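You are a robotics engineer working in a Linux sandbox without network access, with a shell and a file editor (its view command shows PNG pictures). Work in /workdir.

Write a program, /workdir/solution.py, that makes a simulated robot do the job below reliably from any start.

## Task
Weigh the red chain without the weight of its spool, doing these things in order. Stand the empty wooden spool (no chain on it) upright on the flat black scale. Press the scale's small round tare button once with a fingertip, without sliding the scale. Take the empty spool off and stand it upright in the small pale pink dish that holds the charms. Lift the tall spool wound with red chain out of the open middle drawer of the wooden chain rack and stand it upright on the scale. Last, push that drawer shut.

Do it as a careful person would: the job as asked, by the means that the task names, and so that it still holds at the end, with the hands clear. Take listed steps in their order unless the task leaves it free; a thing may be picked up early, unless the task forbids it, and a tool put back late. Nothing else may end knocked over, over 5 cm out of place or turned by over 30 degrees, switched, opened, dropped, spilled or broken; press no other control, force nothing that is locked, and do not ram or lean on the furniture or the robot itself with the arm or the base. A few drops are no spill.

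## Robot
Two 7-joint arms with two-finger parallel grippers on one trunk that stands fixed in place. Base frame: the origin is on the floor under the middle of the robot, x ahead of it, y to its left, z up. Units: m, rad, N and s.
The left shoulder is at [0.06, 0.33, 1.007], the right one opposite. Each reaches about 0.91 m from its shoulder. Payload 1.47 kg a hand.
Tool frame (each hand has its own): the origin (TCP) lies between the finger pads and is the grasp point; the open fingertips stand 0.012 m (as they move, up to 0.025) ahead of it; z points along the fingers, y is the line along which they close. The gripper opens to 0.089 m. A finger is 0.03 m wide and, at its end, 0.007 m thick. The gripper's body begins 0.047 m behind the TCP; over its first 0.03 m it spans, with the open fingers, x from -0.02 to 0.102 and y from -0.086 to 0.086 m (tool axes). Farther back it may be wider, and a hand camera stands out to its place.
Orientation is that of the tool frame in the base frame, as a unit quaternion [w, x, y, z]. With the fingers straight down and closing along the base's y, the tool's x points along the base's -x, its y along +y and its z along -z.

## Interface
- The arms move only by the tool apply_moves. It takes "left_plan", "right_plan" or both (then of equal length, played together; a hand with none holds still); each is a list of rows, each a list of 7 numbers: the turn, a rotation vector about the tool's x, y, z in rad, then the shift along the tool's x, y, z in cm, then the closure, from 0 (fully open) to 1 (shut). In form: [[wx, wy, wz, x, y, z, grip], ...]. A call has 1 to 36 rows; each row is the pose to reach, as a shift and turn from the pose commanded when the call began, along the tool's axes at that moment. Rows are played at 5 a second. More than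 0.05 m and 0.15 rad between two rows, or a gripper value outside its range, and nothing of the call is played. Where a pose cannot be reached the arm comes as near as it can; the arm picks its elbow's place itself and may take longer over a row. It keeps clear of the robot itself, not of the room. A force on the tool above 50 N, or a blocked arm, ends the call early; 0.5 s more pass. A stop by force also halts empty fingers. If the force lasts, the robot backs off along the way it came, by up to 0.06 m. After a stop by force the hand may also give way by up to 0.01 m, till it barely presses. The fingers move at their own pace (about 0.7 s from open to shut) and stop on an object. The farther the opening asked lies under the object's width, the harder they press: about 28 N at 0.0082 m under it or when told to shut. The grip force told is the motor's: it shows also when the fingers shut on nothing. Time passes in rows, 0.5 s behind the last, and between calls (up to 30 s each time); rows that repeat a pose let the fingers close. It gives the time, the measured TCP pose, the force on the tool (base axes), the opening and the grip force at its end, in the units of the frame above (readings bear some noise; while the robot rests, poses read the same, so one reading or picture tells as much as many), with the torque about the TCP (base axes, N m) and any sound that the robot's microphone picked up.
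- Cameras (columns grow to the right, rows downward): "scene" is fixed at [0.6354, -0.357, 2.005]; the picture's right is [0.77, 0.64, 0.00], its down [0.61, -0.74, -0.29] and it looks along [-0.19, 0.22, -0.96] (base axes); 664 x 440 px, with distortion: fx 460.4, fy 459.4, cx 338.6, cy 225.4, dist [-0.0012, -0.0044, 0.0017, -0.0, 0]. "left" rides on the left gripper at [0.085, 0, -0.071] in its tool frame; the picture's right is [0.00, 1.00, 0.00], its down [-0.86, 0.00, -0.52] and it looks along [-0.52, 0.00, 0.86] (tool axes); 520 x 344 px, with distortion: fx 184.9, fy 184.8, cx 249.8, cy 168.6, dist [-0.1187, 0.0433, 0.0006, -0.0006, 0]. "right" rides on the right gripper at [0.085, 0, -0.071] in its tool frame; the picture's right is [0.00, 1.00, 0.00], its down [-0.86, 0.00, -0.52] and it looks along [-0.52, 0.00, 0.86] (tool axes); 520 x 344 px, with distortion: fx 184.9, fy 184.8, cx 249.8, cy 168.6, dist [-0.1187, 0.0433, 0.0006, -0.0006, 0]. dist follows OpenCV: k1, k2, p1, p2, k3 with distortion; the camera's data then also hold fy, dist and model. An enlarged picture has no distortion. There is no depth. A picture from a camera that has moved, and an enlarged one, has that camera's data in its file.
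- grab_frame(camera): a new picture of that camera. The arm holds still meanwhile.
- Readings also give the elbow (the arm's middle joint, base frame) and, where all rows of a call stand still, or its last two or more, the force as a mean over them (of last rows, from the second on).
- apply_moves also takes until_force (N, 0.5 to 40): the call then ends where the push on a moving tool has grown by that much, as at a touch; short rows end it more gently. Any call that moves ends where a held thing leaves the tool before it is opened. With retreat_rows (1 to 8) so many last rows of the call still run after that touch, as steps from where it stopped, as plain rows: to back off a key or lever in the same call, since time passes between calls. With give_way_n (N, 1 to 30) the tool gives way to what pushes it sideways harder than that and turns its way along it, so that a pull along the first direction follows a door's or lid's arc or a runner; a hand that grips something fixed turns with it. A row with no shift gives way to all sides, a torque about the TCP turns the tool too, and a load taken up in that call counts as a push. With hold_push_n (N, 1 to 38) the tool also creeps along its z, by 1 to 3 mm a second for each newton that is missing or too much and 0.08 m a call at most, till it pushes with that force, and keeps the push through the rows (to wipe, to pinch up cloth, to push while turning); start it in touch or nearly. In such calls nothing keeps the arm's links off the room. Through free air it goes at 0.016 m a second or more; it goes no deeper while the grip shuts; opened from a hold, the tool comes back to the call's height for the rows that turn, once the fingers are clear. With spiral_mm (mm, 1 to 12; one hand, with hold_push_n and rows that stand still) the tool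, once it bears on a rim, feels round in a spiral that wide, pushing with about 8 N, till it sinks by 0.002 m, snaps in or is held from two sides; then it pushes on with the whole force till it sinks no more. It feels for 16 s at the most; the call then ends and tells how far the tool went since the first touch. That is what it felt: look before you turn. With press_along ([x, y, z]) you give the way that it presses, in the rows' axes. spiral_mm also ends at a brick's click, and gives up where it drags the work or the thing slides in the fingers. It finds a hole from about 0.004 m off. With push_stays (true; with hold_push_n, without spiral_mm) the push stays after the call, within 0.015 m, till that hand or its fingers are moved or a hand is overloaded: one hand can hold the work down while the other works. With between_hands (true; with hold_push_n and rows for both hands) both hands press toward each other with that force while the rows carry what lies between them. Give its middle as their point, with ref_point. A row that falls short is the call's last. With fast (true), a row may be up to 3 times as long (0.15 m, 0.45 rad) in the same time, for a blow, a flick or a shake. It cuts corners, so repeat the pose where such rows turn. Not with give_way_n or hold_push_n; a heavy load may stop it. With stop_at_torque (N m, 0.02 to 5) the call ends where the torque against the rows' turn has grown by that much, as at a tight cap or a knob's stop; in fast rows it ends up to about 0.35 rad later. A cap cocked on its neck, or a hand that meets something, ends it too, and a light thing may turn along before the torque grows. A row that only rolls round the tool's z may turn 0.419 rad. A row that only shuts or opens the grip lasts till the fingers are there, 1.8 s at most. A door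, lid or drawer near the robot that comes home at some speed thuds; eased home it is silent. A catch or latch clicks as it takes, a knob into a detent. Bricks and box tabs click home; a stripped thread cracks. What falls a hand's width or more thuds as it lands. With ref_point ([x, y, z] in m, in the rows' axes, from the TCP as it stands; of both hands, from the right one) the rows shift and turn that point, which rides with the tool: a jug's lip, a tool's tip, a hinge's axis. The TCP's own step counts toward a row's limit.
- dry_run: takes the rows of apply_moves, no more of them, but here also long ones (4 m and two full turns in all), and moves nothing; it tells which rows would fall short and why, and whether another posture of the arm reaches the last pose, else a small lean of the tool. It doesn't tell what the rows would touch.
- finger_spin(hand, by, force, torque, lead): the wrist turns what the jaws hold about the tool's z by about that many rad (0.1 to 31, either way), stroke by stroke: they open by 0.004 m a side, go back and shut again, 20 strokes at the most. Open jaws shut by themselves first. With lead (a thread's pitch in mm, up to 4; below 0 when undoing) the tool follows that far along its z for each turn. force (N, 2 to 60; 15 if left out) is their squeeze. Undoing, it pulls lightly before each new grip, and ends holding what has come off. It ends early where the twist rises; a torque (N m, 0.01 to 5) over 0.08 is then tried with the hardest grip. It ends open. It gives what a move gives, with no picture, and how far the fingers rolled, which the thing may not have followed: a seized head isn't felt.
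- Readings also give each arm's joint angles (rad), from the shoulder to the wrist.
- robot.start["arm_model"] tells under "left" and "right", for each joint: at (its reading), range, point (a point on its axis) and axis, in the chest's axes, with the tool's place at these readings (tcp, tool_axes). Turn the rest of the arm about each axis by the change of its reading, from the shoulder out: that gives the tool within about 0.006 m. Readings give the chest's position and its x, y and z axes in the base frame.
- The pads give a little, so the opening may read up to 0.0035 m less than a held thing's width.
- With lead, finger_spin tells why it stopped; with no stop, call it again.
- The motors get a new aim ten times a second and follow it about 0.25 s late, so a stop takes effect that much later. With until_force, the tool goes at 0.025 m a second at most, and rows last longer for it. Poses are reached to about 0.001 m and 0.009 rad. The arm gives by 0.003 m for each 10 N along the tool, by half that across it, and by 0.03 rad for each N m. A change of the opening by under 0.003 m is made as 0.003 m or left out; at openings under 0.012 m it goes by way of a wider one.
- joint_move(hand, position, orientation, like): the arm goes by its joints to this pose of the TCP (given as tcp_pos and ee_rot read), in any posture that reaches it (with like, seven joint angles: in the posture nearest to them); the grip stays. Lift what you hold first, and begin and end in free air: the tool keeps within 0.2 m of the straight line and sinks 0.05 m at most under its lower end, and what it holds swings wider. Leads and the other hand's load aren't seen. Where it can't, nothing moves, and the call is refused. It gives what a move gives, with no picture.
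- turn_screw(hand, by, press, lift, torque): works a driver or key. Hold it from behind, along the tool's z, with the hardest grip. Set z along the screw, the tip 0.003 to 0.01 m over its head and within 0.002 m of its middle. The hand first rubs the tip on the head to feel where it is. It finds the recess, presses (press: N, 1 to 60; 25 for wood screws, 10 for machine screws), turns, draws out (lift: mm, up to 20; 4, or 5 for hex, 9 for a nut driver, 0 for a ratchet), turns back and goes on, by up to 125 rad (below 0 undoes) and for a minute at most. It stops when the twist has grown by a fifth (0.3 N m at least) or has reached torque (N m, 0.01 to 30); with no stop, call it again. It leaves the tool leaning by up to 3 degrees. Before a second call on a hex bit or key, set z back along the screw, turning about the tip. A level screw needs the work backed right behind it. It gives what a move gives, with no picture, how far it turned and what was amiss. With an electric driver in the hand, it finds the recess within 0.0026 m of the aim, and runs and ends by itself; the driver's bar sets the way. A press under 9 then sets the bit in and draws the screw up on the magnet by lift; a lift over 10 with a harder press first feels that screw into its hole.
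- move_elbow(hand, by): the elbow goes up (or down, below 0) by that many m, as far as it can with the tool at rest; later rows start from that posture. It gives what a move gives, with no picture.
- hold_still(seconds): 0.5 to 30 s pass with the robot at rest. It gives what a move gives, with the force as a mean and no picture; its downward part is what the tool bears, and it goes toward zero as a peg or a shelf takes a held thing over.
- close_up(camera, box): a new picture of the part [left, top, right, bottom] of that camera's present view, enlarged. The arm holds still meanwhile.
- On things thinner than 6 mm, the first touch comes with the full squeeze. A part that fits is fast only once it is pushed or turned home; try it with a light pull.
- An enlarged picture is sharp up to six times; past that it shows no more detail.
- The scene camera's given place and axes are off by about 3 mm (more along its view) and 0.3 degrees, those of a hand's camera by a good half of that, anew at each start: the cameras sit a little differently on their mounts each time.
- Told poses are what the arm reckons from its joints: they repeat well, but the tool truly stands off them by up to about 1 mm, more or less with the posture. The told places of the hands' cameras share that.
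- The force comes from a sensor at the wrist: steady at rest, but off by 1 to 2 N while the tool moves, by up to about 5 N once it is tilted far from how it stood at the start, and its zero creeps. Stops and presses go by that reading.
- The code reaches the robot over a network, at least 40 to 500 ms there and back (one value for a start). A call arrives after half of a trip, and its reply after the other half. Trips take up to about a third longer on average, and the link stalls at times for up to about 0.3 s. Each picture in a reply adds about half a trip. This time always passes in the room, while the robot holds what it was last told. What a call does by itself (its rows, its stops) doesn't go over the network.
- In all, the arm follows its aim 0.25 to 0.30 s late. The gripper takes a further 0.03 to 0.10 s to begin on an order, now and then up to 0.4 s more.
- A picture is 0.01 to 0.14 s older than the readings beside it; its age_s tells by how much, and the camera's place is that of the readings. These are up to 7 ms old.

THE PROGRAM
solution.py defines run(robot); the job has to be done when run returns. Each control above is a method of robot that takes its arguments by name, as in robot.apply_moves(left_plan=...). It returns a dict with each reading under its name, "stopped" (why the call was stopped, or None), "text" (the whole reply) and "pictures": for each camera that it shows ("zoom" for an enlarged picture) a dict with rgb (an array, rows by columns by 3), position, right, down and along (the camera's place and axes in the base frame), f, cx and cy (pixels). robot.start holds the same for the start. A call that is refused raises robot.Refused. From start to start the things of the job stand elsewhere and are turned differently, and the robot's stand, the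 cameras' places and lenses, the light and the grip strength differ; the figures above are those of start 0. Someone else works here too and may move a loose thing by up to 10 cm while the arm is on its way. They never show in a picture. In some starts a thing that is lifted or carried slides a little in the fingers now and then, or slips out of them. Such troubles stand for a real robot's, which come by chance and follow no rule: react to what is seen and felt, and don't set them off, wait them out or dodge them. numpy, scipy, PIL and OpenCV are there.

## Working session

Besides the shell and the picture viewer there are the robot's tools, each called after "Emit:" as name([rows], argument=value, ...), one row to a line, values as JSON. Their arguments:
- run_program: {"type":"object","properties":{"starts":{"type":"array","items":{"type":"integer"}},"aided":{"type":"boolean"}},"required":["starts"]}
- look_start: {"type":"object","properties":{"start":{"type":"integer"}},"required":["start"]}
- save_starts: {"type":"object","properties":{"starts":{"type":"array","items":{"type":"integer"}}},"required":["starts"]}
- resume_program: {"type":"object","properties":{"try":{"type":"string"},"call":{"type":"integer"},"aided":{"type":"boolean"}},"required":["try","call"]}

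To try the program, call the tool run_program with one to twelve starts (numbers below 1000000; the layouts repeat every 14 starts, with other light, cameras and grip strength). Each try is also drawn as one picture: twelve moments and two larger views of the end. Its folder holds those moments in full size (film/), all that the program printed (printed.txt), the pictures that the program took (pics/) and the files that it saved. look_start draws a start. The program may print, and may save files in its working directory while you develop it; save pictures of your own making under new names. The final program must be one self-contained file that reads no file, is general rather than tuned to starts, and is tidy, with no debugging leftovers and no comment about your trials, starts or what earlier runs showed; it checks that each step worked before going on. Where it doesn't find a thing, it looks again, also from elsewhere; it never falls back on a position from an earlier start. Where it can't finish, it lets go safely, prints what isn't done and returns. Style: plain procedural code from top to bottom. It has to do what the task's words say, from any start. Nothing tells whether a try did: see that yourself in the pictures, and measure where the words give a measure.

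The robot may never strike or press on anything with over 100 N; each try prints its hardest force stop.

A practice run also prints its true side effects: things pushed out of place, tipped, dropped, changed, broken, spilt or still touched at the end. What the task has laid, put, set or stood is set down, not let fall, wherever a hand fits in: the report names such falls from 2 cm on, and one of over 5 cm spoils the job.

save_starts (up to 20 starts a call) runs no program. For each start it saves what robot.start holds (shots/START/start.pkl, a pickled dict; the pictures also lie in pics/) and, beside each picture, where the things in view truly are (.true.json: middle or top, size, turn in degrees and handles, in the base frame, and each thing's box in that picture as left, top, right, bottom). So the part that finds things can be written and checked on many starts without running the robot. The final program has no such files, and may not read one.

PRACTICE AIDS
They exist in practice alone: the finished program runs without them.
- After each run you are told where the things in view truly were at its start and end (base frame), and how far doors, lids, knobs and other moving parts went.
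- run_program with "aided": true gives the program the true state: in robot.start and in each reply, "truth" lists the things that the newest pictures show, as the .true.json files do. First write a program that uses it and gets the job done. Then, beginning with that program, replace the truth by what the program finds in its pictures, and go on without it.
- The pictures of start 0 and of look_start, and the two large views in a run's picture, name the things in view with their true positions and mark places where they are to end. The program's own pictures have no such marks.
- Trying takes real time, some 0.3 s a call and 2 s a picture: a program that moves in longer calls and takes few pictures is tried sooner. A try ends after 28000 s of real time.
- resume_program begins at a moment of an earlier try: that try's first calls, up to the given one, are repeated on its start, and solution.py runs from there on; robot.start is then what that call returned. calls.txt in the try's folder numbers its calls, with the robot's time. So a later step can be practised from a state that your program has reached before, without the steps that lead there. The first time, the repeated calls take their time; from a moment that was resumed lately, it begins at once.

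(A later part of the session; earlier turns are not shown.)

```bash
cd /workdir && ls -la . src dev tmp | head -100 && cat src/a_head.py src/b_geom.py
```

```text
.:
total 64
drwxr-xr-x  9 agent agent  4096 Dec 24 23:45 .
drwxr-xr-x 22 root  root   4096 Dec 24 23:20 ..
drwxr-xr-x  2 agent agent  4096 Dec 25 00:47 dev
drwxr-xr-x  2 agent agent  4096 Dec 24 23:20 pics
drwxr-xr-x 29 agent agent  4096 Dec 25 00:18 runs
drwxr-xr-x 76 agent agent  4096 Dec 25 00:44 shots
-rw-r--r--  1 agent agent 26820 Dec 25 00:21 solution.py
drwxr-xr-x  2 agent agent  4096 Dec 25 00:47 src
drwxr-xr-x  3 agent agent  4096 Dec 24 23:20 start0
drwxr-xr-x  2 agent agent  4096 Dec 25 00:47 tmp

dev:
total 64
drwxr-xr-x 2 agent agent 4096 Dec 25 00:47 .
drwxr-xr-x 9 agent agent 4096 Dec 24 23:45 ..
-rw-r--r-- 1 agent agent 9863 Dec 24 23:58 aided_job.py
-rw-r--r-- 1 agent agent 2839 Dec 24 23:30 base.py
-rw-r--r-- 1 agent agent   91 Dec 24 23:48 build_aided.sh
-rw-r--r-- 1 agent agent 1759 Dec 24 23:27 e1.py
-rw-r--r-- 1 agent agent 2309 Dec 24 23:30 e2.py
-rw-r--r-- 1 agent agent 1181 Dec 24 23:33 e3.py
-rw-r--r-- 1 agent agent 1790 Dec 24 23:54 fake.py
-rw-r--r-- 1 agent agent 2538 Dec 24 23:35 geo.py
-rw-r--r-- 1 agent agent 2118 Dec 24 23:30 kin.py
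-rw-r--r-- 1 agent agent  875 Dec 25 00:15 look_fallen.py
-rw-r--r-- 1 agent agent  912 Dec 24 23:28 mont.py
-rw-r--r-- 1 agent agent 1878 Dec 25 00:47 vt.py

src:
total 44
drwxr-xr-x 2 agent agent 4096 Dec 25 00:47 .
drwxr-xr-x 9 agent agent 4096 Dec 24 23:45 ..
-rw-r--r-- 1 agent agent 3245 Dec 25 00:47 a_head.py
-rw-r--r-- 1 agent agent 1602 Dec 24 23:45 b_geom.py
-rw-r--r-- 1 agent agent 8333 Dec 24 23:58 c_plan.py
-rw-r--r-- 1 agent agent 3795 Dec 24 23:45 d_move.py
-rw-r--r-- 1 agent agent 8309 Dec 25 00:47 e_see.py

tmp:
total 7688
drwxr-xr-x 2 agent agent    4096 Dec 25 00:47 .
drwxr-xr-x 9 agent agent    4096 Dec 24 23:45 ..
-rw-r--r-- 1 agent agent 1501990 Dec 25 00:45 a.png
-rw-r--r-- 1 agent agent    1412 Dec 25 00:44 avg.py
-rw-r--r-- 1 agent agent  282783 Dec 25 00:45 b.png
-rw-r--r-- 1 agent agent     401 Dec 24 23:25 crop.py
-rw-r--r-- 1 agent agent     775 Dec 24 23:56 dbg.py
-rw-r--r-- 1 agent agent    1517 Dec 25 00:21 dbg2.py
-rw-r--r-- 1 agent agent    3068 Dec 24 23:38 feas.py
-rw-r--r-- 1 agent agent    1732 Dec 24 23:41 feas2.py
-rw-r--r-- 1 agent agent    1722 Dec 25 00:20 grain.py
-rw-r--r-- 1 agent agent       0 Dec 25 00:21 log.txt
-rw-r--r-- 1 agent agent 2615221 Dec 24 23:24 m0.png
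-rw-r--r-- 1 agent agent 2546392 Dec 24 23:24 m1.png
-rw-r--r-- 1 agent agent  854951 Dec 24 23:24 m2.png
-rw-r--r-- 1 agent agent     423 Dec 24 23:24 mont.py
-rw-r--r-- 1 agent agent     780 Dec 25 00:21 moved.py
-rw-r--r-- 1 agent agent     564 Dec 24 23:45 t.py
-rw-r--r-- 1 agent agent    1111 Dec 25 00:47 t1.py
-rw-r--r-- 1 agent agent     590 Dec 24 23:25 tr.py
-rw-r--r-- 1 agent agent     683 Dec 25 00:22 wall.py
"""Tare the scale with the empty spool, then put the spool of red chain on it.

Lengths are in metres and angles in radians, in the robot's base frame.
A hand's pose is [x, y, z, heading, tilt]: the jaws close along a level line,
and the fingers lean from straight down toward the heading by the tilt, with
the hand's camera on top.
"""
import cv2
import numpy as np
from scipy.spatial.transform import Rotation

HANDS = ("left", "right")
DEG = np.pi / 180
UP = np.array([0.0, 0.0, 1.0])

# Sizes of the things and of the furniture.
BENCH_Z = 0.94
CLUTTER_Z = BENCH_Z + 0.045         # the small things on the bench stay under this
SPOOL_R, SPOOL_H, BARREL_R, BORE_R = 0.0135, 0.043, 0.0067, 0.0035
DISH_R, DISH_Z = 0.048, BENCH_Z + 0.022
DISH_FLOOR_R, DISH_FLOOR_Z = 0.038, BENCH_Z + 0.004
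CHARM_H = 0.002
SCALE_Z = BENCH_Z + 0.018
SCALE_HALF, SCALE_CORNER = (0.085, 0.11), 0.021
PAN_AT, DISPLAY_AT, BUTTON_AT = (0.0, 0.018), (0.0, -0.086), (0.056, -0.086)
DISPLAY_HALF = (0.030, 0.012)
BUTTON_R, BUTTON_Z = 0.009, SCALE_Z + 0.003

# The rack's frame lies at the front foot of its right side: x runs the way
# that the drawers shut, y along them. Solids: x0, x1, y0, y1, z0, z1, slant.
TRAY_Z = BENCH_Z + 0.14
DRAWER_TRAVEL = 0.125
DRAWER_POST = (-0.076, 0.028, BENCH_Z + 0.2)   # bare wood beside the hanging chains
DRAWER_SOLIDS = [(-0.094, -0.056, 0.02, 0.397, 0.115, 0.242, 0.22),
                 (-0.06, 0.072, 0.011, 0.406, 0.13, 0.198, 0.0)]
RACK_SOLIDS = [(-0.004, 0.26, 0.0, 0.417, 0.0, 0.375, 0.265),
               (-0.05, 0.4, 0.43, 0.8, 0.0, 0.6, 0.0),
               (-0.6, 0.4, 0.53, 0.8, 0.0, 1.0, 0.0)]

# The gripper, in tool axes.
FULL_WIDTH = 0.0887
STRADDLE = 0.048                    # opening for a spool that stands free
DRAWER_STRADDLE = 0.039             # fits between the pegs of the drawer
FLANGE_AT = np.array([0.0, 0.0, -0.001])         # where a free spool's top is held
DRAWER_FLANGE_AT = np.array([-0.005, 0.0, 0.007])
DRAWER_TILT = 20 * DEG              # clears the drawer's front and the drawer above
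FINGERTIP = np.array([-0.015, 0.0, 0.023])       # the lower edge of the shut fingers
FINGER_BALLS = np.array([(0.007, 0.005, 0.015, 0.011), (-0.007, 0.005, 0.015, 0.011),
                         (0.0, 0.007, -0.006, 0.016), (0.0, 0.012, -0.032, 0.018),
                         (0.0, 0.037, -0.055, 0.018)])
HAND_BALLS = np.array([(0.003, y, z, 0.036) for y in (-0.025, 0.025) for z in (-0.075, -0.105, -0.135)]
                      + [(0.0, 0.0, z, 0.048) for z in (-0.17, -0.21, -0.25)]
                      + [(-0.04, 0.0, -0.105, 0.027), (0.06, 0.0, -0.11, 0.015), (0.092, 0.0, -0.083, 0.021)])
LINK_R = 0.06

# The way of the spool's foot off its peg and out of the drawer: back, up and the tool's tilt.
WAY_OUT = [(0.0, 0.0, DRAWER_TILT), (0.0, 0.022, DRAWER_TILT), (0.0, 0.04, 24 * DEG),
           (-0.004, 0.078, 32 * DEG), (-0.004, 0.12, 41 * DEG), (0.1, 0.125, 42 * DEG)]

arms = {}       # each arm's joints, from robot.start
now = {}        # the newest readings
closure = {}    # what each gripper was last told
found = {}      # where the things were last seen
held = {}       # the hand that holds a spool, and how


class Stuck(Exception):
    """A step of the job can't be done."""


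# ---------------------------------------------------------------- geometry

def wrap(angle):
    return (angle + np.pi) % (2 * np.pi) - np.pi


def level(heading):
    """The level unit vector of a heading."""
    return np.stack([np.cos(heading), np.sin(heading), np.zeros_like(heading)], -1)


def on(thing, local, z=0.0):
    """The base-frame point at height z for a point given in a thing's own frame."""
    return (np.array([thing[0], thing[1], z])
            + local[0] * level(thing[2]) + local[1] * level(thing[2] + np.pi / 2))


def gap(a, b):
    """The level distance between points."""
    return np.linalg.norm(np.asarray(a)[..., :2] - np.asarray(b)[..., :2], axis=-1)


def tool_axes(pose):
    """The rotation matrices of poses."""
    ahead, tilt = level(pose[..., 3]), pose[..., 4:5]
    x = ahead * np.cos(tilt) + UP * np.sin(tilt)
    z = ahead * np.sin(tilt) - UP * np.cos(tilt)
    return np.stack([x, np.cross(z, x), z], -1)


def pose_for(point, tool_point, heading, tilt):
    """The poses that bring a point of the tool to a point of the room."""
    heading, tilt = np.broadcast_arrays(heading, tilt)
    pose = np.stack([0 * tilt, 0 * tilt, 0 * tilt, heading, tilt], -1)
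    pose[..., :3] = point - tool_axes(pose) @ tool_point
    return pose


def shifted(pose, back=0.0, up=0.0):
    """The pose drawn back against its heading and raised."""
    pose = np.array(pose)
    pose[..., :3] += up * UP - back * level(pose[..., 3])
    return pose


def hover(pose):
    """The pose from which a hand looks at its work and goes in."""
    return shifted(pose, 0.03, 0.06)
```

```bash
cd /workdir && cat src/c_plan.py src/d_move.py
```

```text
# ---------------------------------------------------------------- the arms' reach

def load_arms(start):
    chest = np.array(start["chest position"])
    for hand in HANDS:
        model = start["arm_model"][hand]
        axis = np.array(model["axis"])
        arms[hand] = dict(at=np.array(model["at"]), range=np.array(model["range"]),
                          point=np.array(model["point"]) + chest, tcp=np.array(model["tcp"]) + chest,
                          axis=axis / np.linalg.norm(axis, axis=1, keepdims=True),
                          tool=Rotation.from_matrix(np.transpose(model["tool_axes"])).as_matrix())


def bearing(hand, point):
    """The heading from a hand's shoulder to points."""
    away = np.asarray(point)[..., :2] - arms[hand]["point"][0, :2]
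    return np.arctan2(away[..., 1], away[..., 0])


def forward(hand, q):
    """TCP, tool axes, joint points and joint axes for rows of joint angles."""
    arm = arms[hand]
    turn, shift = np.tile(np.eye(3), (len(q), 1, 1)), np.zeros((len(q), 3))
    points, axes = [], []
    for point, axis, angle in zip(arm["point"], arm["axis"], (q - arm["at"]).T):
        points.append(turn @ point + shift)
        axes.append(turn @ axis)
        skew, angle = np.cross(np.eye(3), axis), angle[:, None, None]
        turn = turn @ (np.eye(3) + np.sin(angle) * skew + (1 - np.cos(angle)) * (skew @ skew))
        shift = points[-1] - turn @ point
    return turn @ arm["tcp"] + shift, turn @ arm["tool"], np.stack(points, 1), np.stack(axes, 1)


def follow(hand, q, poses, rounds):
    """The joint angles near q that reach the poses, and by how much each misses."""
    goal, limits = tool_axes(poses), arms[hand]["range"]
    for left in range(rounds, -1, -1):
        tcp, tool, points, axes = forward(hand, q)
        twist = Rotation.from_matrix(goal @ tool.transpose(0, 2, 1)).as_rotvec()
        error = np.hstack([poses[:, :3] - tcp, 0.3 * twist])
        if not left:
            return q, np.linalg.norm(error, axis=1)
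        rates = np.concatenate([np.cross(axes, tcp[:, None] - points), 0.3 * axes], 2)
        weights = np.linalg.solve(rates.transpose(0, 2, 1) @ rates + 2e-4 * np.eye(6), error[..., None])
        step = (rates @ weights)[..., 0]
        step /= np.maximum(1, np.abs(step).max(1, keepdims=True) / 0.3)
        q = np.clip(q + step, limits[:, 0] + 0.01, limits[:, 1] - 0.01)


def easy_posture(hand, poses):
    """Joint angles for poses with the elbow up, and whether each pose is reached so."""
    sign, toward = np.sign(arms[hand]["axis"][0, 2]), bearing(hand, poses)
    q = np.tile([0.0, 0.1, 0.0, 1.6, 0.0, 1.5, 0.0], (len(poses), 1))
    q[:, 0], q[:, 6] = sign * toward, sign * wrap(toward - poses[:, 3])
    q[:, 5] -= poses[:, 4]
    q, miss = follow(hand, q, poses, 14)
    return q, (miss < 0.001) & (q[:, 3] > 0.62) & (q[:, 3] < 2.85) & (np.abs(q[:, 6]) < 2.8)


def balls(hand, q, width):
    """Centres and radii of balls that cover the gripper, what it holds, and the arm."""
    tcp, tool, points, _ = forward(hand, q)
    finger = FINGER_BALLS + (0, width / 2, 0, 0)
    local = [finger, finger * (1, -1, 1, 1), HAND_BALLS]
    if held.get("hand") == hand:
        local.append([(*(held["top"] - held["axis"] * depth), 0.015) for depth in (0.01, SPOOL_H - 0.012)])
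    local = np.vstack(local)
    links = [points[:, a] + share * (points[:, b] - points[:, a])
             for a, b in ((0, 2), (3, 4)) for share in (0, 0.2, 0.4, 0.6, 0.8, 1)]
    centres = np.hstack([tcp[:, None] + local[:, :3] @ tool.transpose(0, 2, 1), np.stack(links, 1)])
    return centres, np.append(local[:, 3], [LINK_R] * len(links))


def solid_distance(points, frame, solid):
    """The distance from points to a slanted box that is given in a thing's frame."""
    x0, x1, y0, y1, z0, z1, slant = solid
    local = points - (frame[0], frame[1], BENCH_Z)
    z = local[..., 2]
    x, y = local @ level(frame[2]) - slant * (z - z0), local @ level(frame[2] + np.pi / 2)
    out = np.stack([np.maximum(x0 - x, x - x1), np.maximum(y0 - y, y - y1), np.maximum(z0 - z, z - z1)])
    return np.linalg.norm(np.maximum(out, 0), axis=0) + np.minimum(out.max(0), 0)


def rack_solids():
    rack = found["rack"]
    drawer = (*on(rack, (found["pushed"], 0))[:2], rack[2])
    return [(rack, solid) for solid in RACK_SOLIDS] + [(drawer, solid) for solid in DRAWER_SOLIDS]


def room(hand, q, width, solids, other_arm=False):
    """The free room round each of the arm's balls, in each posture."""
    centres, radii = balls(hand, q, width)
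    free = np.min([solid_distance(centres, frame, solid) for frame, solid in solids], axis=0)
    if other_arm:
        other = other_hand(hand)
        theirs, their_radii = balls(other, np.array([now[other + "_joint angles"]]), now[other + "_width"])
        for centre, radius in zip(theirs[0], their_radii):
            free = np.minimum(free, np.linalg.norm(centres - centre, axis=-1) - radius - 0.02)
    return free - radii


def other_hand(hand):
    return HANDS[hand == "left"]


def strain(hand, stages, width, solids):
    """How awkward each choice is, given its pose at every stage; infinite where it can't be done."""
    cost = 0.15 * np.abs(wrap(stages[0][:, 3] - bearing(hand, stages[0])))
    for poses in stages:
        q, reached = easy_posture(hand, poses)
        free = room(hand, q, width, solids).min(1)
        cost = (cost + 2 * np.maximum(1.0 - q[:, 3], 0) + 2 * np.maximum(0.6 - q[:, 5], 0)
                + 20 * np.maximum(0.04 - free, 0))
        cost[~reached | (free < 0.012)] = np.inf
    return cost


def grid(*values):
    """Every combination of the values, as flat arrays."""
    return [column.ravel() for column in np.meshgrid(*values, indexing="ij")]


def plan_route(hand, goal):
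    """Poses that lead a hand to the goal, clear of the room and of the other arm."""
    start = hand_pose(hand)
    goal = np.array(goal)
    goal[3] = bearing(hand, goal) + wrap(goal[3] - bearing(hand, goal))
    q_start, q_goal = np.array([now[hand + "_joint angles"]]), easy_posture(hand, goal[None])[0]
    width = now[hand + "_width"]
    solids = rack_solids() + [((0, 0, 0.0), (0.2, 2, -2, 2, -1, CLUTTER_Z - BENCH_Z - 0.015, 0))]
    for name in ("empty", "red"):
        if name in found and name != held.get("name"):
            top = found[name]["top"]
            solids.append(((top[0], top[1], 0.0), (-0.014, 0.014, -0.014, 0.014, 0, top[2] - BENCH_Z, 0)))
    at_ends = room(hand, np.vstack([q_start, q_goal]), width, solids, True).min(0)
    straight = np.linspace(start, goal, 4)
    shoulder = arms[hand]["point"][0]
    random = np.random.default_rng(0)
    for count, spread, margin, swivel in ((1, 0, 0.03, 1.0), (60, 0.4, 0.03, 1.0), (150, 1, 0.03, 1.3),
                                          (150, 0.6, 0.018, 1.3), (400, 1, 0.01, np.pi)):
        needed, swivel = np.minimum(margin, at_ends - 0.004), max(swivel, abs(q_start[0, 2]) + 0.2)
        corners = np.tile(straight, (count, 1, 1))
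        if spread:
            via = corners[:, 1:3]
            via[...] = np.stack([start, goal]) + random.uniform(0, 0.5, (count, 2, 1)) * [goal - start, start - goal]
            via[..., :2] += random.uniform(-0.1, 0.6 * spread, (count, 2, 1)) * (shoulder[:2] - via[..., :2])
            via[..., :3] += random.uniform((-0.12, -0.12, 0), (0.12, 0.12, 0.25), (count, 2, 3)) * spread
            if held.get("hand") != hand:
                via[..., 4] += random.uniform(-0.2, 0.5, (count, 2)) * spread
        paths = np.concatenate([np.linspace(corners[:, k], corners[:, k + 1], 15)[1:] for k in range(3)])
        q, alive, effort = np.repeat(q_start, count, 0), np.arange(count), np.zeros(count)
        for poses in paths:
            reached, miss = follow(hand, q, poses[alive], 3)
            effort[alive] += np.linalg.norm(reached - q, axis=1)
            fine = ((miss < 0.003) & (reached[:, 3] > min(0.55, q_start[0, 3]) - 0.03) & (reached[:, 3] < 2.9)
                    & (np.abs(reached[:, 2]) < swivel) & (room(hand, reached, width, solids, True) > needed).all(1))
            q, alive = reached[fine], alive[fine]
            if not len(alive):
                break
        if len(alive):
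            effort = effort[alive] + 2 * np.linalg.norm(q - q_goal, axis=1)
            return corners[alive[np.argmin(effort)], 1:]
    return None


# ---------------------------------------------------------------- moving

def note(reply):
    now.update({key: value for key, value in reply.items() if key != "pictures"})
    return reply


def hand_frame(hand):
    w, x, y, z = now[hand + "_ee_rot"]
    return np.array(now[hand + "_tcp_pos"]), Rotation.from_quat([x, y, z, w]).as_matrix()


def hand_pose(hand):
    """A hand's pose, with the heading counted the way that the wrist is wound."""
    tcp, tool = hand_frame(hand)
    heading = np.arctan2(tool[0, 1], -tool[1, 1])
    wound = bearing(hand, tcp) - np.sign(arms[hand]["axis"][0, 2]) * now[hand + "_joint angles"][6]
    return np.array([*tcp, wound + wrap(heading - wound), np.arctan2(tool[2, 0], -tool[2, 2])])


def play(robot, hand, poses, **options):
    """One call with a row for each pose. Tells why it was stopped, or None."""
    tcp, tool = hand_frame(hand)
    poses = np.array(poses)
    turns = Rotation.from_matrix(tool.T @ tool_axes(poses)).as_rotvec()
    rows = np.column_stack([turns, 100 * (poses[:, :3] - tcp) @ tool, np.full(len(poses), closure[hand])])
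    return note(robot.apply_moves(**{hand + "_plan": rows.tolist()}, **options))["stopped"]


def steps(start, corners, stride):
    """Poses along straight legs from the start through the corners, a stride apart at most."""
    poses = []
    for corner in corners:
        corner = np.array(corner)
        turn = np.linalg.norm(corner[3:] - start[3:])
        count = int(max(np.linalg.norm(corner[:3] - start[:3]) / stride, turn / 0.12)) + 1
        poses += list(np.linspace(start, corner, count + 1)[1:])
        start = corner
    return poses


def move(robot, hand, corners, stride=0.015, wound=False, **options):
    """Move a hand along straight legs. Tells why it was stopped, or None."""
    start, corners = hand_pose(hand), np.array(corners)
    if not wound:
        corners[:, 3] = start[3] + wrap(corners[:, 3] - start[3])
    poses = steps(start, corners, stride)
    poses.append(poses[-1])
    for part in np.array_split(poses, (len(poses) + 23) // 24):
        stopped = play(robot, hand, part, **options)
        if stopped:
            return stopped
    return None


def arrived(hand, pose, within=0.004):
    tcp, tool = hand_frame(hand)
    return np.linalg.norm(tcp - pose[:3]) < within and np.trace(tool.T @ tool_axes(pose)) > 2.998


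def set_width(robot, hand, width):
    closure[hand] = float(np.clip(1 - width / FULL_WIDTH, 0, 1))
    note(robot.apply_moves(**{hand + "_plan": [[0.0] * 6 + [closure[hand]]] * 3}))


def travel(robot, hand, goal):
    """Bring a hand to a pose through free air. Tells False if it lost its spool on the way."""
    for _ in range(4):
        route = plan_route(hand, goal)
        if route is None:
            raise Stuck(f"the {hand} hand finds no free way")
        laden = held.get("hand") == hand
        move(robot, hand, route, stride=0.025 if laden else 0.04, wound=True)
        if laden and not holding(hand):
            return False
        if arrived(hand, goal):
            return True
    raise Stuck(f"the {hand} hand doesn't get to its place")


def holding(hand):
    return 0.008 < now[hand + "_width"] < 2 * SPOOL_R + 0.005


def park(robot, hand):
    """Draw a hand back beside its shoulder, out of the other's way and out of the picture."""
    shoulder = arms[hand]["point"][0]
    side = np.sign(shoulder[1])
    outward, tilt = grid(side * np.array([-10, 5, 20, 35]) * DEG, np.array([10, 25]) * DEG)
    poses = pose_for(shoulder + 0.27 * level(outward) + 0.24 * UP, np.zeros(3), outward, tilt)
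    cost = strain(hand, [poses], FULL_WIDTH, rack_solids()) - side * outward
    if np.isfinite(cost.min()) and not arrived(hand, poses[np.argmin(cost)], 0.02):
        travel(robot, hand, poses[np.argmin(cost)])
```

```bash
cd /workdir && cat src/e_see.py dev/vt.py tmp/t1.py tmp/grain.py
```

```text
# ---------------------------------------------------------------- matching outlines

def line(*corners, z=None, step=0.03):
    """Short segments along a line through corners, which lie at height z if it is given."""
    corners = np.array([corner if z is None else (*corner, z) for corner in corners])
    legs = [np.linspace(a, b, int(np.linalg.norm(b - a) / step) + 2) for a, b in zip(corners, corners[1:])]
    return np.concatenate([np.stack([leg[:-1], leg[1:]], 1) for leg in legs])


def arc(radius, z, count, centre=(0.0, 0.0), span=(0, 360)):
    """Short segments that touch a circle."""
    angles = np.linspace(*span, 2 * count + 1)[1::2] * DEG
    middles = np.array([*centre, z]) + radius * level(angles)
    return middles[:, None] + 0.1 * radius * np.stack([-level(angles + np.pi / 2), level(angles + np.pi / 2)], 1)


def oblong(centre, half, z, step):
    signs = np.array([(-1, -1), (1, -1), (1, 1), (-1, 1), (-1, -1)])
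    return line(*(centre + signs * half), z=z, step=step)


def outlines():
    """The edges that each thing shows, in its own frame."""
    drawer = np.concatenate(
        [line((x, 0.035), (x, 0.385), z=0.232, step=0.035) for x in (-0.056, -0.046)]
        + [line((-0.067, y, 0.241), (-0.028, y, 0.241), step=0.012) for y in (0.02, 0.031)]
        + [line((-0.03, y), (0.06, y), z=0.19, step=0.015) for y in (0.02, 0.031)]
        + [line((-0.088, y, 0.14), (-0.067, y, 0.241), step=0.03) for y in (0.02, 0.031)])
    side = line((0.002, 0.0, 0.0), (0.254, 0.0, 0.0), step=0.04)
    bench = np.concatenate([line((-0.227, -0.6), (-0.227, -0.308), (-0.075, -0.308), (-0.075, -0.02), z=0.0),
                            line((0.262, -0.02), (0.262, -0.308), z=0.0, step=0.05)])
    inner = np.array(SCALE_HALF) - SCALE_CORNER
    case = [line(sign * np.array(a), sign * np.array(b), z=-0.001, step=0.02) for sign in (1, -1)
            for a, b in (((SCALE_HALF[0], -inner[1]), (SCALE_HALF[0], inner[1])),
                         ((-inner[0], SCALE_HALF[1]), (inner[0], SCALE_HALF[1])))]
    case += [arc(SCALE_CORNER, -0.001, 2, inner * signs, (90 * k, 90 * k + 90))
             for k, signs in enumerate([(1, 1), (-1, 1), (-1, -1), (1, -1)])]
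    panel = np.concatenate([oblong(DISPLAY_AT, DISPLAY_HALF, 0.0, 0.01), arc(BUTTON_R, 0.003, 6, BUTTON_AT)])
    end = SPOOL_H / 2
    profile = [line((0, r * BARREL_R, -0.011), (0, r * BARREL_R, 0.011), step=0.005) for r in (1, -1)]
    profile += [line((0, r * 0.008, z * 0.0138), (0, r * 0.013, z * 0.0183), step=0.004)
                for r in (1, -1) for z in (1, -1)]
    profile += [arc(SPOOL_R - 0.0004, z * (end - 0.0004), 8, span=(-85, 85)) for z in (1, -1)]
    return dict(
        rack=np.concatenate([drawer, side, bench]), drawer=drawer,
        scale=np.concatenate(case + [panel]), panel=panel,
        dish=np.concatenate([arc(DISH_R, DISH_Z - BENCH_Z, 30), arc(DISH_FLOOR_R, DISH_FLOOR_Z - BENCH_Z, 15)]),
        face=np.concatenate([arc(SPOOL_R - 0.0002, end - 0.0005, 20), arc(BORE_R, end, 8)]),
        profile=np.concatenate(profile))


OUTLINES = outlines()


def axis_of(place):
    """The upward axis of things whose places are [x, y, z, heading, lean]."""
    return UP * np.cos(place[..., 4:5]) + level(place[..., 3]) * np.sin(place[..., 4:5])


def spread_out(picture, shape, places, local):
    """The base-frame points for a shape's own points; a spool turns its x to the camera."""
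    axis, front = axis_of(places), level(places[..., 3])
    if shape in ("face", "profile"):
        front = picture["position"] - places[..., :3]
        front = front - axis * np.sum(front * axis, -1, keepdims=True)
        front = front / np.linalg.norm(front, axis=-1, keepdims=True)
    frames = np.stack([front, np.cross(axis, front), axis], -2)
    return places[..., None, :3].astype(np.float32) + local.astype(np.float32) @ frames.astype(np.float32)


def project(picture, points):
    """The pixels where points show."""
    axes = np.float32([picture["right"], picture["down"], picture["along"]])
    seen = (np.float32(points) - np.float32(picture["position"])).reshape(-1, 3) @ axes.T
    depth = np.maximum(seen[:, 2], 0.01)
    x, y = seen[:, 0] / depth, seen[:, 1] / depth
    if "dist" in picture:
        k1, k2, p1, p2, k3 = np.float32(picture["dist"])
        r = np.minimum(x * x + y * y, 4)
        swell = 1 + r * (k1 + r * (k2 + r * k3)) + 2 * (p1 * y + p2 * x)
        x, y = x * swell + p2 * r, y * swell + p1 * r
    pixels = np.stack([picture["f"] * x + picture["cx"], picture.get("fy", picture["f"]) * y + picture["cy"]], -1)
    return np.float32(pixels).reshape(*np.shape(points)[:-1], 2)


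def colours(picture, points):
    """The colours at rows of points; black outside the picture."""
    return cv2.remap(np.float32(picture["rgb"]), project(picture, points), None, cv2.INTER_LINEAR)


def pixel_size(picture, point):
    return np.linalg.norm(point[:3] - picture["position"]) / picture["f"]


def edge_field(picture, blur):
    """The way that edges run at each pixel, as a doubled angle; a clear edge has a length near 1."""
    fields = picture.setdefault("fields", {})
    if not fields:
        image = cv2.GaussianBlur(np.log(np.float32(picture["rgb"]) + 20), (0, 0), picture["softness"])
        dx, dy = (cv2.Sobel(image, -1, *order, scale=picture["softness"] / 8) for order in ((1, 0), (0, 1)))
        xx, yy, xy = np.sum(dx * dx, 2), np.sum(dy * dy, 2), np.sum(dx * dy, 2)
        clutter = cv2.GaussianBlur(xx + yy, (0, 0), 2.5 * picture["softness"])
        fields[0] = 1.5 * np.dstack([xx - yy, 2 * xy]) / (xx + yy + clutter + 0.0004)[..., None]
    blur = round(blur)
    if blur not in fields:
        fields[blur] = cv2.GaussianBlur(fields[0], (0, 0), blur) * np.hypot(1, blur / picture["softness"] / 1.5)
    return fields[blur]


def match(picture, shape, places, blur=0):
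    """How well the picture's edges follow a shape at each of the places: about 1 at best."""
    field, scores = edge_field(picture, blur), []
    local = OUTLINES[shape].transpose(1, 0, 2).reshape(-1, 3)
    for part in np.array_split(places, len(places) // 500 + 1):
        first, second = np.split(project(picture, spread_out(picture, shape, part, local)), 2, axis=1)
        edges = cv2.remap(field, (first + second) / 2, None, cv2.INTER_LINEAR)
        dx, dy = np.moveaxis(second - first, -1, 0)
        along = (edges[..., 0] * (dy * dy - dx * dx) - edges[..., 1] * 2 * dx * dy) / (dx * dx + dy * dy + 1e-9)
        scores.append(np.minimum(along, 1).mean(1))
    return np.concatenate(scores)


def refine(picture, shape, place, spread):
    """The best place for a shape within about the spread of the given one, and its score."""
    random, spread = np.random.default_rng(0), np.array(spread)
    pixels = spread[0] / pixel_size(picture, place)
    while True:
        places = place + spread * np.vstack([np.zeros(5), random.uniform(-1, 1, (300, 5))])
        scores = match(picture, shape, places, pixels / 5)
        place, spread, pixels = places[np.argmax(scores)], 0.7 * spread, 0.7 * pixels
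        if pixels < 0.4:
            return place, scores.max()


def search(picture, shape, spots, turns, step, count, free=(1, 1, 0, 1, 0)):
    """The best few places for a shape, given its possible spots and [heading, lean] pairs."""
    spot, turn = grid(np.arange(len(spots)), np.arange(len(turns)))
    places = np.hstack([spots[spot], np.array(turns)[turn]])
    if not len(places):
        return []
    scores = match(picture, shape, places, 0.5 * step / pixel_size(picture, spots.mean(0)))
    size, best = np.abs(OUTLINES[shape]).max(), []
    for _ in range(count):
        place = places[np.argmax(scores)]
        spread = np.multiply(free, [step, step, step, step / size, step / size]) * 1.5
        best.append(refine(picture, shape, place, spread))
        scores[(gap(places, place) < 3 * step) & (np.abs(wrap(places[:, 3] - place[3])) < 1)] = -1
    return sorted(best, key=lambda pair: -pair[1])


def spots_around(centre, reach, step, z):
    x, y = grid(*[np.arange(-reach, reach + step / 2, step)] * 2)
    return np.column_stack([centre[0] + x, centre[1] + y, np.full(len(x), z)])[np.hypot(x, y) <= reach]


def headings(step, start=0, stop=360, lean=0):
    return [(heading * DEG, lean * DEG) for heading in np.arange(start, stop, step)]
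import pickle,json,time,glob,sys,os
for f in('a_head','b_geom','c_plan','e_see'): exec(open(f'/workdir/src/{f}.py').read())
np.set_printoptions(precision=3,suppress=True,linewidth=200)
def things(s):
    T={}
    for c in ['scene','left','right']:
        for t in json.load(open(f'/workdir/shots/{s%14}/pics/000_{c}.true.json'))['things']: T.setdefault(t['name'],t)
    return T
def true_places(s,T=None):
    T0=things(s); T={**T0,**(T or {})}; t=T0['red enamel chain spool']; a=(t['yaw']+90)*DEG
    P=dict(rack=np.array([*(np.array(t['centre'])-0.151*level(a+np.pi/2))[:2],0.94,a,0]))
    t=T['bench scale']; P['scale']=np.array([*t['centre'][:2],SCALE_Z,t['yaw']*DEG,0])
    t=T['charm dish']; P['dish']=np.array([*(t.get('top') or t['centre'])[:2],0.94,0,0])
    for k,n in(('empty','empty spool'),('red','red enamel chain spool')):
        t=T[n]; P[k]=np.array([*t['centre'][:2],t['foot_top_z'][0]+SPOOL_H/2,0,0])
    return P
def start_pic(s,cam='scene'):
    return dict(pickle.load(open(f'/workdir/shots/{s}/start.pkl','rb'))['pictures'][cam],softness=0.8)
def run_pic(f):
    p=pickle.load(open(f,'rb')); p['softness']=0.8 if 'dist' in p else 1.5
    s=int(f.split('start')[1].split('/')[0])
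    return p,true_places(s,{t['name']:t for t in p['state'].get('truth',[])})
def draw(p,items,k=1):
    im=cv2.resize(p['rgb'][:,:,::-1].copy(),None,fx=k,fy=k,interpolation=cv2.INTER_CUBIC)
    for shape,place in items:
        uv=project(p,spread_out(p,shape,np.array(place),OUTLINES[shape].reshape(-1,3))).reshape(-1,2,2)
        for a,b in uv:
            if np.abs([a,b]).max()<3000: cv2.line(im,tuple(((a+.5)*k*16-8).astype(int).tolist()),tuple(((b+.5)*k*16-8).astype(int).tolist()),(0,255,0),1,cv2.LINE_AA,4)
    return im
def err(a,b): d=a-b; return np.round([d[0]*1000,d[1]*1000,d[2]*1000,wrap(d[3])/DEG],1)
sys.path.insert(0,'/workdir/dev'); from mont import mont
exec(open('/workdir/dev/vt.py').read())
out=[]
for s in range(int(sys.argv[1]),74,int(sys.argv[2])):
    p=start_pic(s); P=true_places(s); t=time.time()
    r=search(p,'rack',spots_around((0.5,0.15),0.5,0.016,BENCH_Z),headings(3,-60,91),0.016,4); t1=time.time()
    rack=r[0][0]; mid=on((rack[0],rack[1],rack[3]),(0.05,-0.35))
    sc=search(p,'scale',spots_around(mid,0.42,0.012,SCALE_Z),headings(7.5),0.012,4); t2=time.time()
    d=search(p,'dish',spots_around(mid,0.42,0.005,BENCH_Z),[(0,0)],0.005,3,(1,1,0,0,0)); t3=time.time()
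    e=search(p,'face',spots_around(mid,0.42,0.0025,BENCH_Z+SPOOL_H/2),[(0,0)],0.0025,6,(1,1,0,0,0)); t4=time.time()
    def rep(r,T,tol=0.02):
        ok=[k for k,(pl,v) in enumerate(r) if gap(pl,T)<tol and abs(wrap(pl[3]-T[3]))<0.2]
        o=[v for k,(pl,v) in enumerate(r) if k not in ok]
        return ('#%d %.2f/%.2f %s'%(ok[0],r[ok[0]][1],max(o+[0]),err(r[ok[0]][0],T)[[0,1,3]].round().astype(int)) if ok else 'MISS %.2f'%r[0][1]).ljust(28)
    print(s,rep(r,P['rack']),rep(sc,P['scale']),rep(d,P['dish']),rep(e,P['empty']),np.round(np.diff([t,t1,t2,t3,t4]),1),flush=True)
exec(open('/workdir/dev/geo.py').read())
import glob
def face(f,c=None):
    p=pickle.load(open(f,'rb'))
    t=[t for t in p['state']['truth'] if t['name']=='empty spool'][0]
    c=np.array([*t['centre'][:2],t['foot_top_z'][1]])
    for it in range(2):
        n=160;res=0.0002
        i,j=np.meshgrid(np.arange(n)-n/2,np.arange(n)-n/2)
        a=np.radians(t['yaw']); ex=np.array([np.cos(a),np.sin(a),0]); ey=np.array([np.sin(a),-np.cos(a),0])
        X=c+i[...,None]*res*ex+j[...,None]*res*ey
        uv=proj(p,X).astype(np.float32); im=cv2.remap(p['rgb'],uv[...,0],uv[...,1],cv2.INTER_LINEAR).astype(np.float32)
        g=im.sum(2); m=(g<0.55*np.median(g[np.hypot(i,j)<60]))&(np.hypot(i,j)<40)
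        c=X[m].mean(0)
    g=np.log(im[...,1]+im[...,2]+5); r=np.hypot(i,j)*res; m=((r>0.0045)&(r<0.012)).astype(np.float32)
    d=cv2.GaussianBlur(g*m,(0,0),1.2)/(cv2.GaussianBlur(m,(0,0),1.2)+1e-6)-cv2.GaussianBlur(g*m,(0,0),16)/(cv2.GaussianBlur(m,(0,0),16)+1e-6)
    return im[...,::-1].astype(np.uint8),d*m,m
fs=sorted(glob.glob('/workdir/runs/008*/x_02_empty_z.pkl'))[:7]+['/workdir/runs/009_start17/x_0%d_fallen_z.pkl'%k for k in(3,5,7)]
F=[face(f) for f in fs]
cv2.imwrite('/workdir/tmp/a.png',np.vstack([np.hstack([f[0] for f in F]),np.hstack([cv2.cvtColor(np.clip(128+f[1]*2000,0,255).astype(np.uint8),cv2.COLOR_GRAY2BGR) for f in F])]))
def best(a,b):
    out=[]
    for bb in(b,b[:,::-1].copy()):
        s=[]
        for ang in np.arange(0,360,1.5):
            w=cv2.warpAffine(bb,cv2.getRotationMatrix2D((79.75,79.75),ang,1),(160,160)); s.append((a*w).sum()/np.sqrt((a*a).sum()*(w*w).sum()))
        out.append(round(max(s),2))
    return out
for k in range(1,len(F)): print(fs[k][-40:],best(F[0][1],F[k][1]))
```

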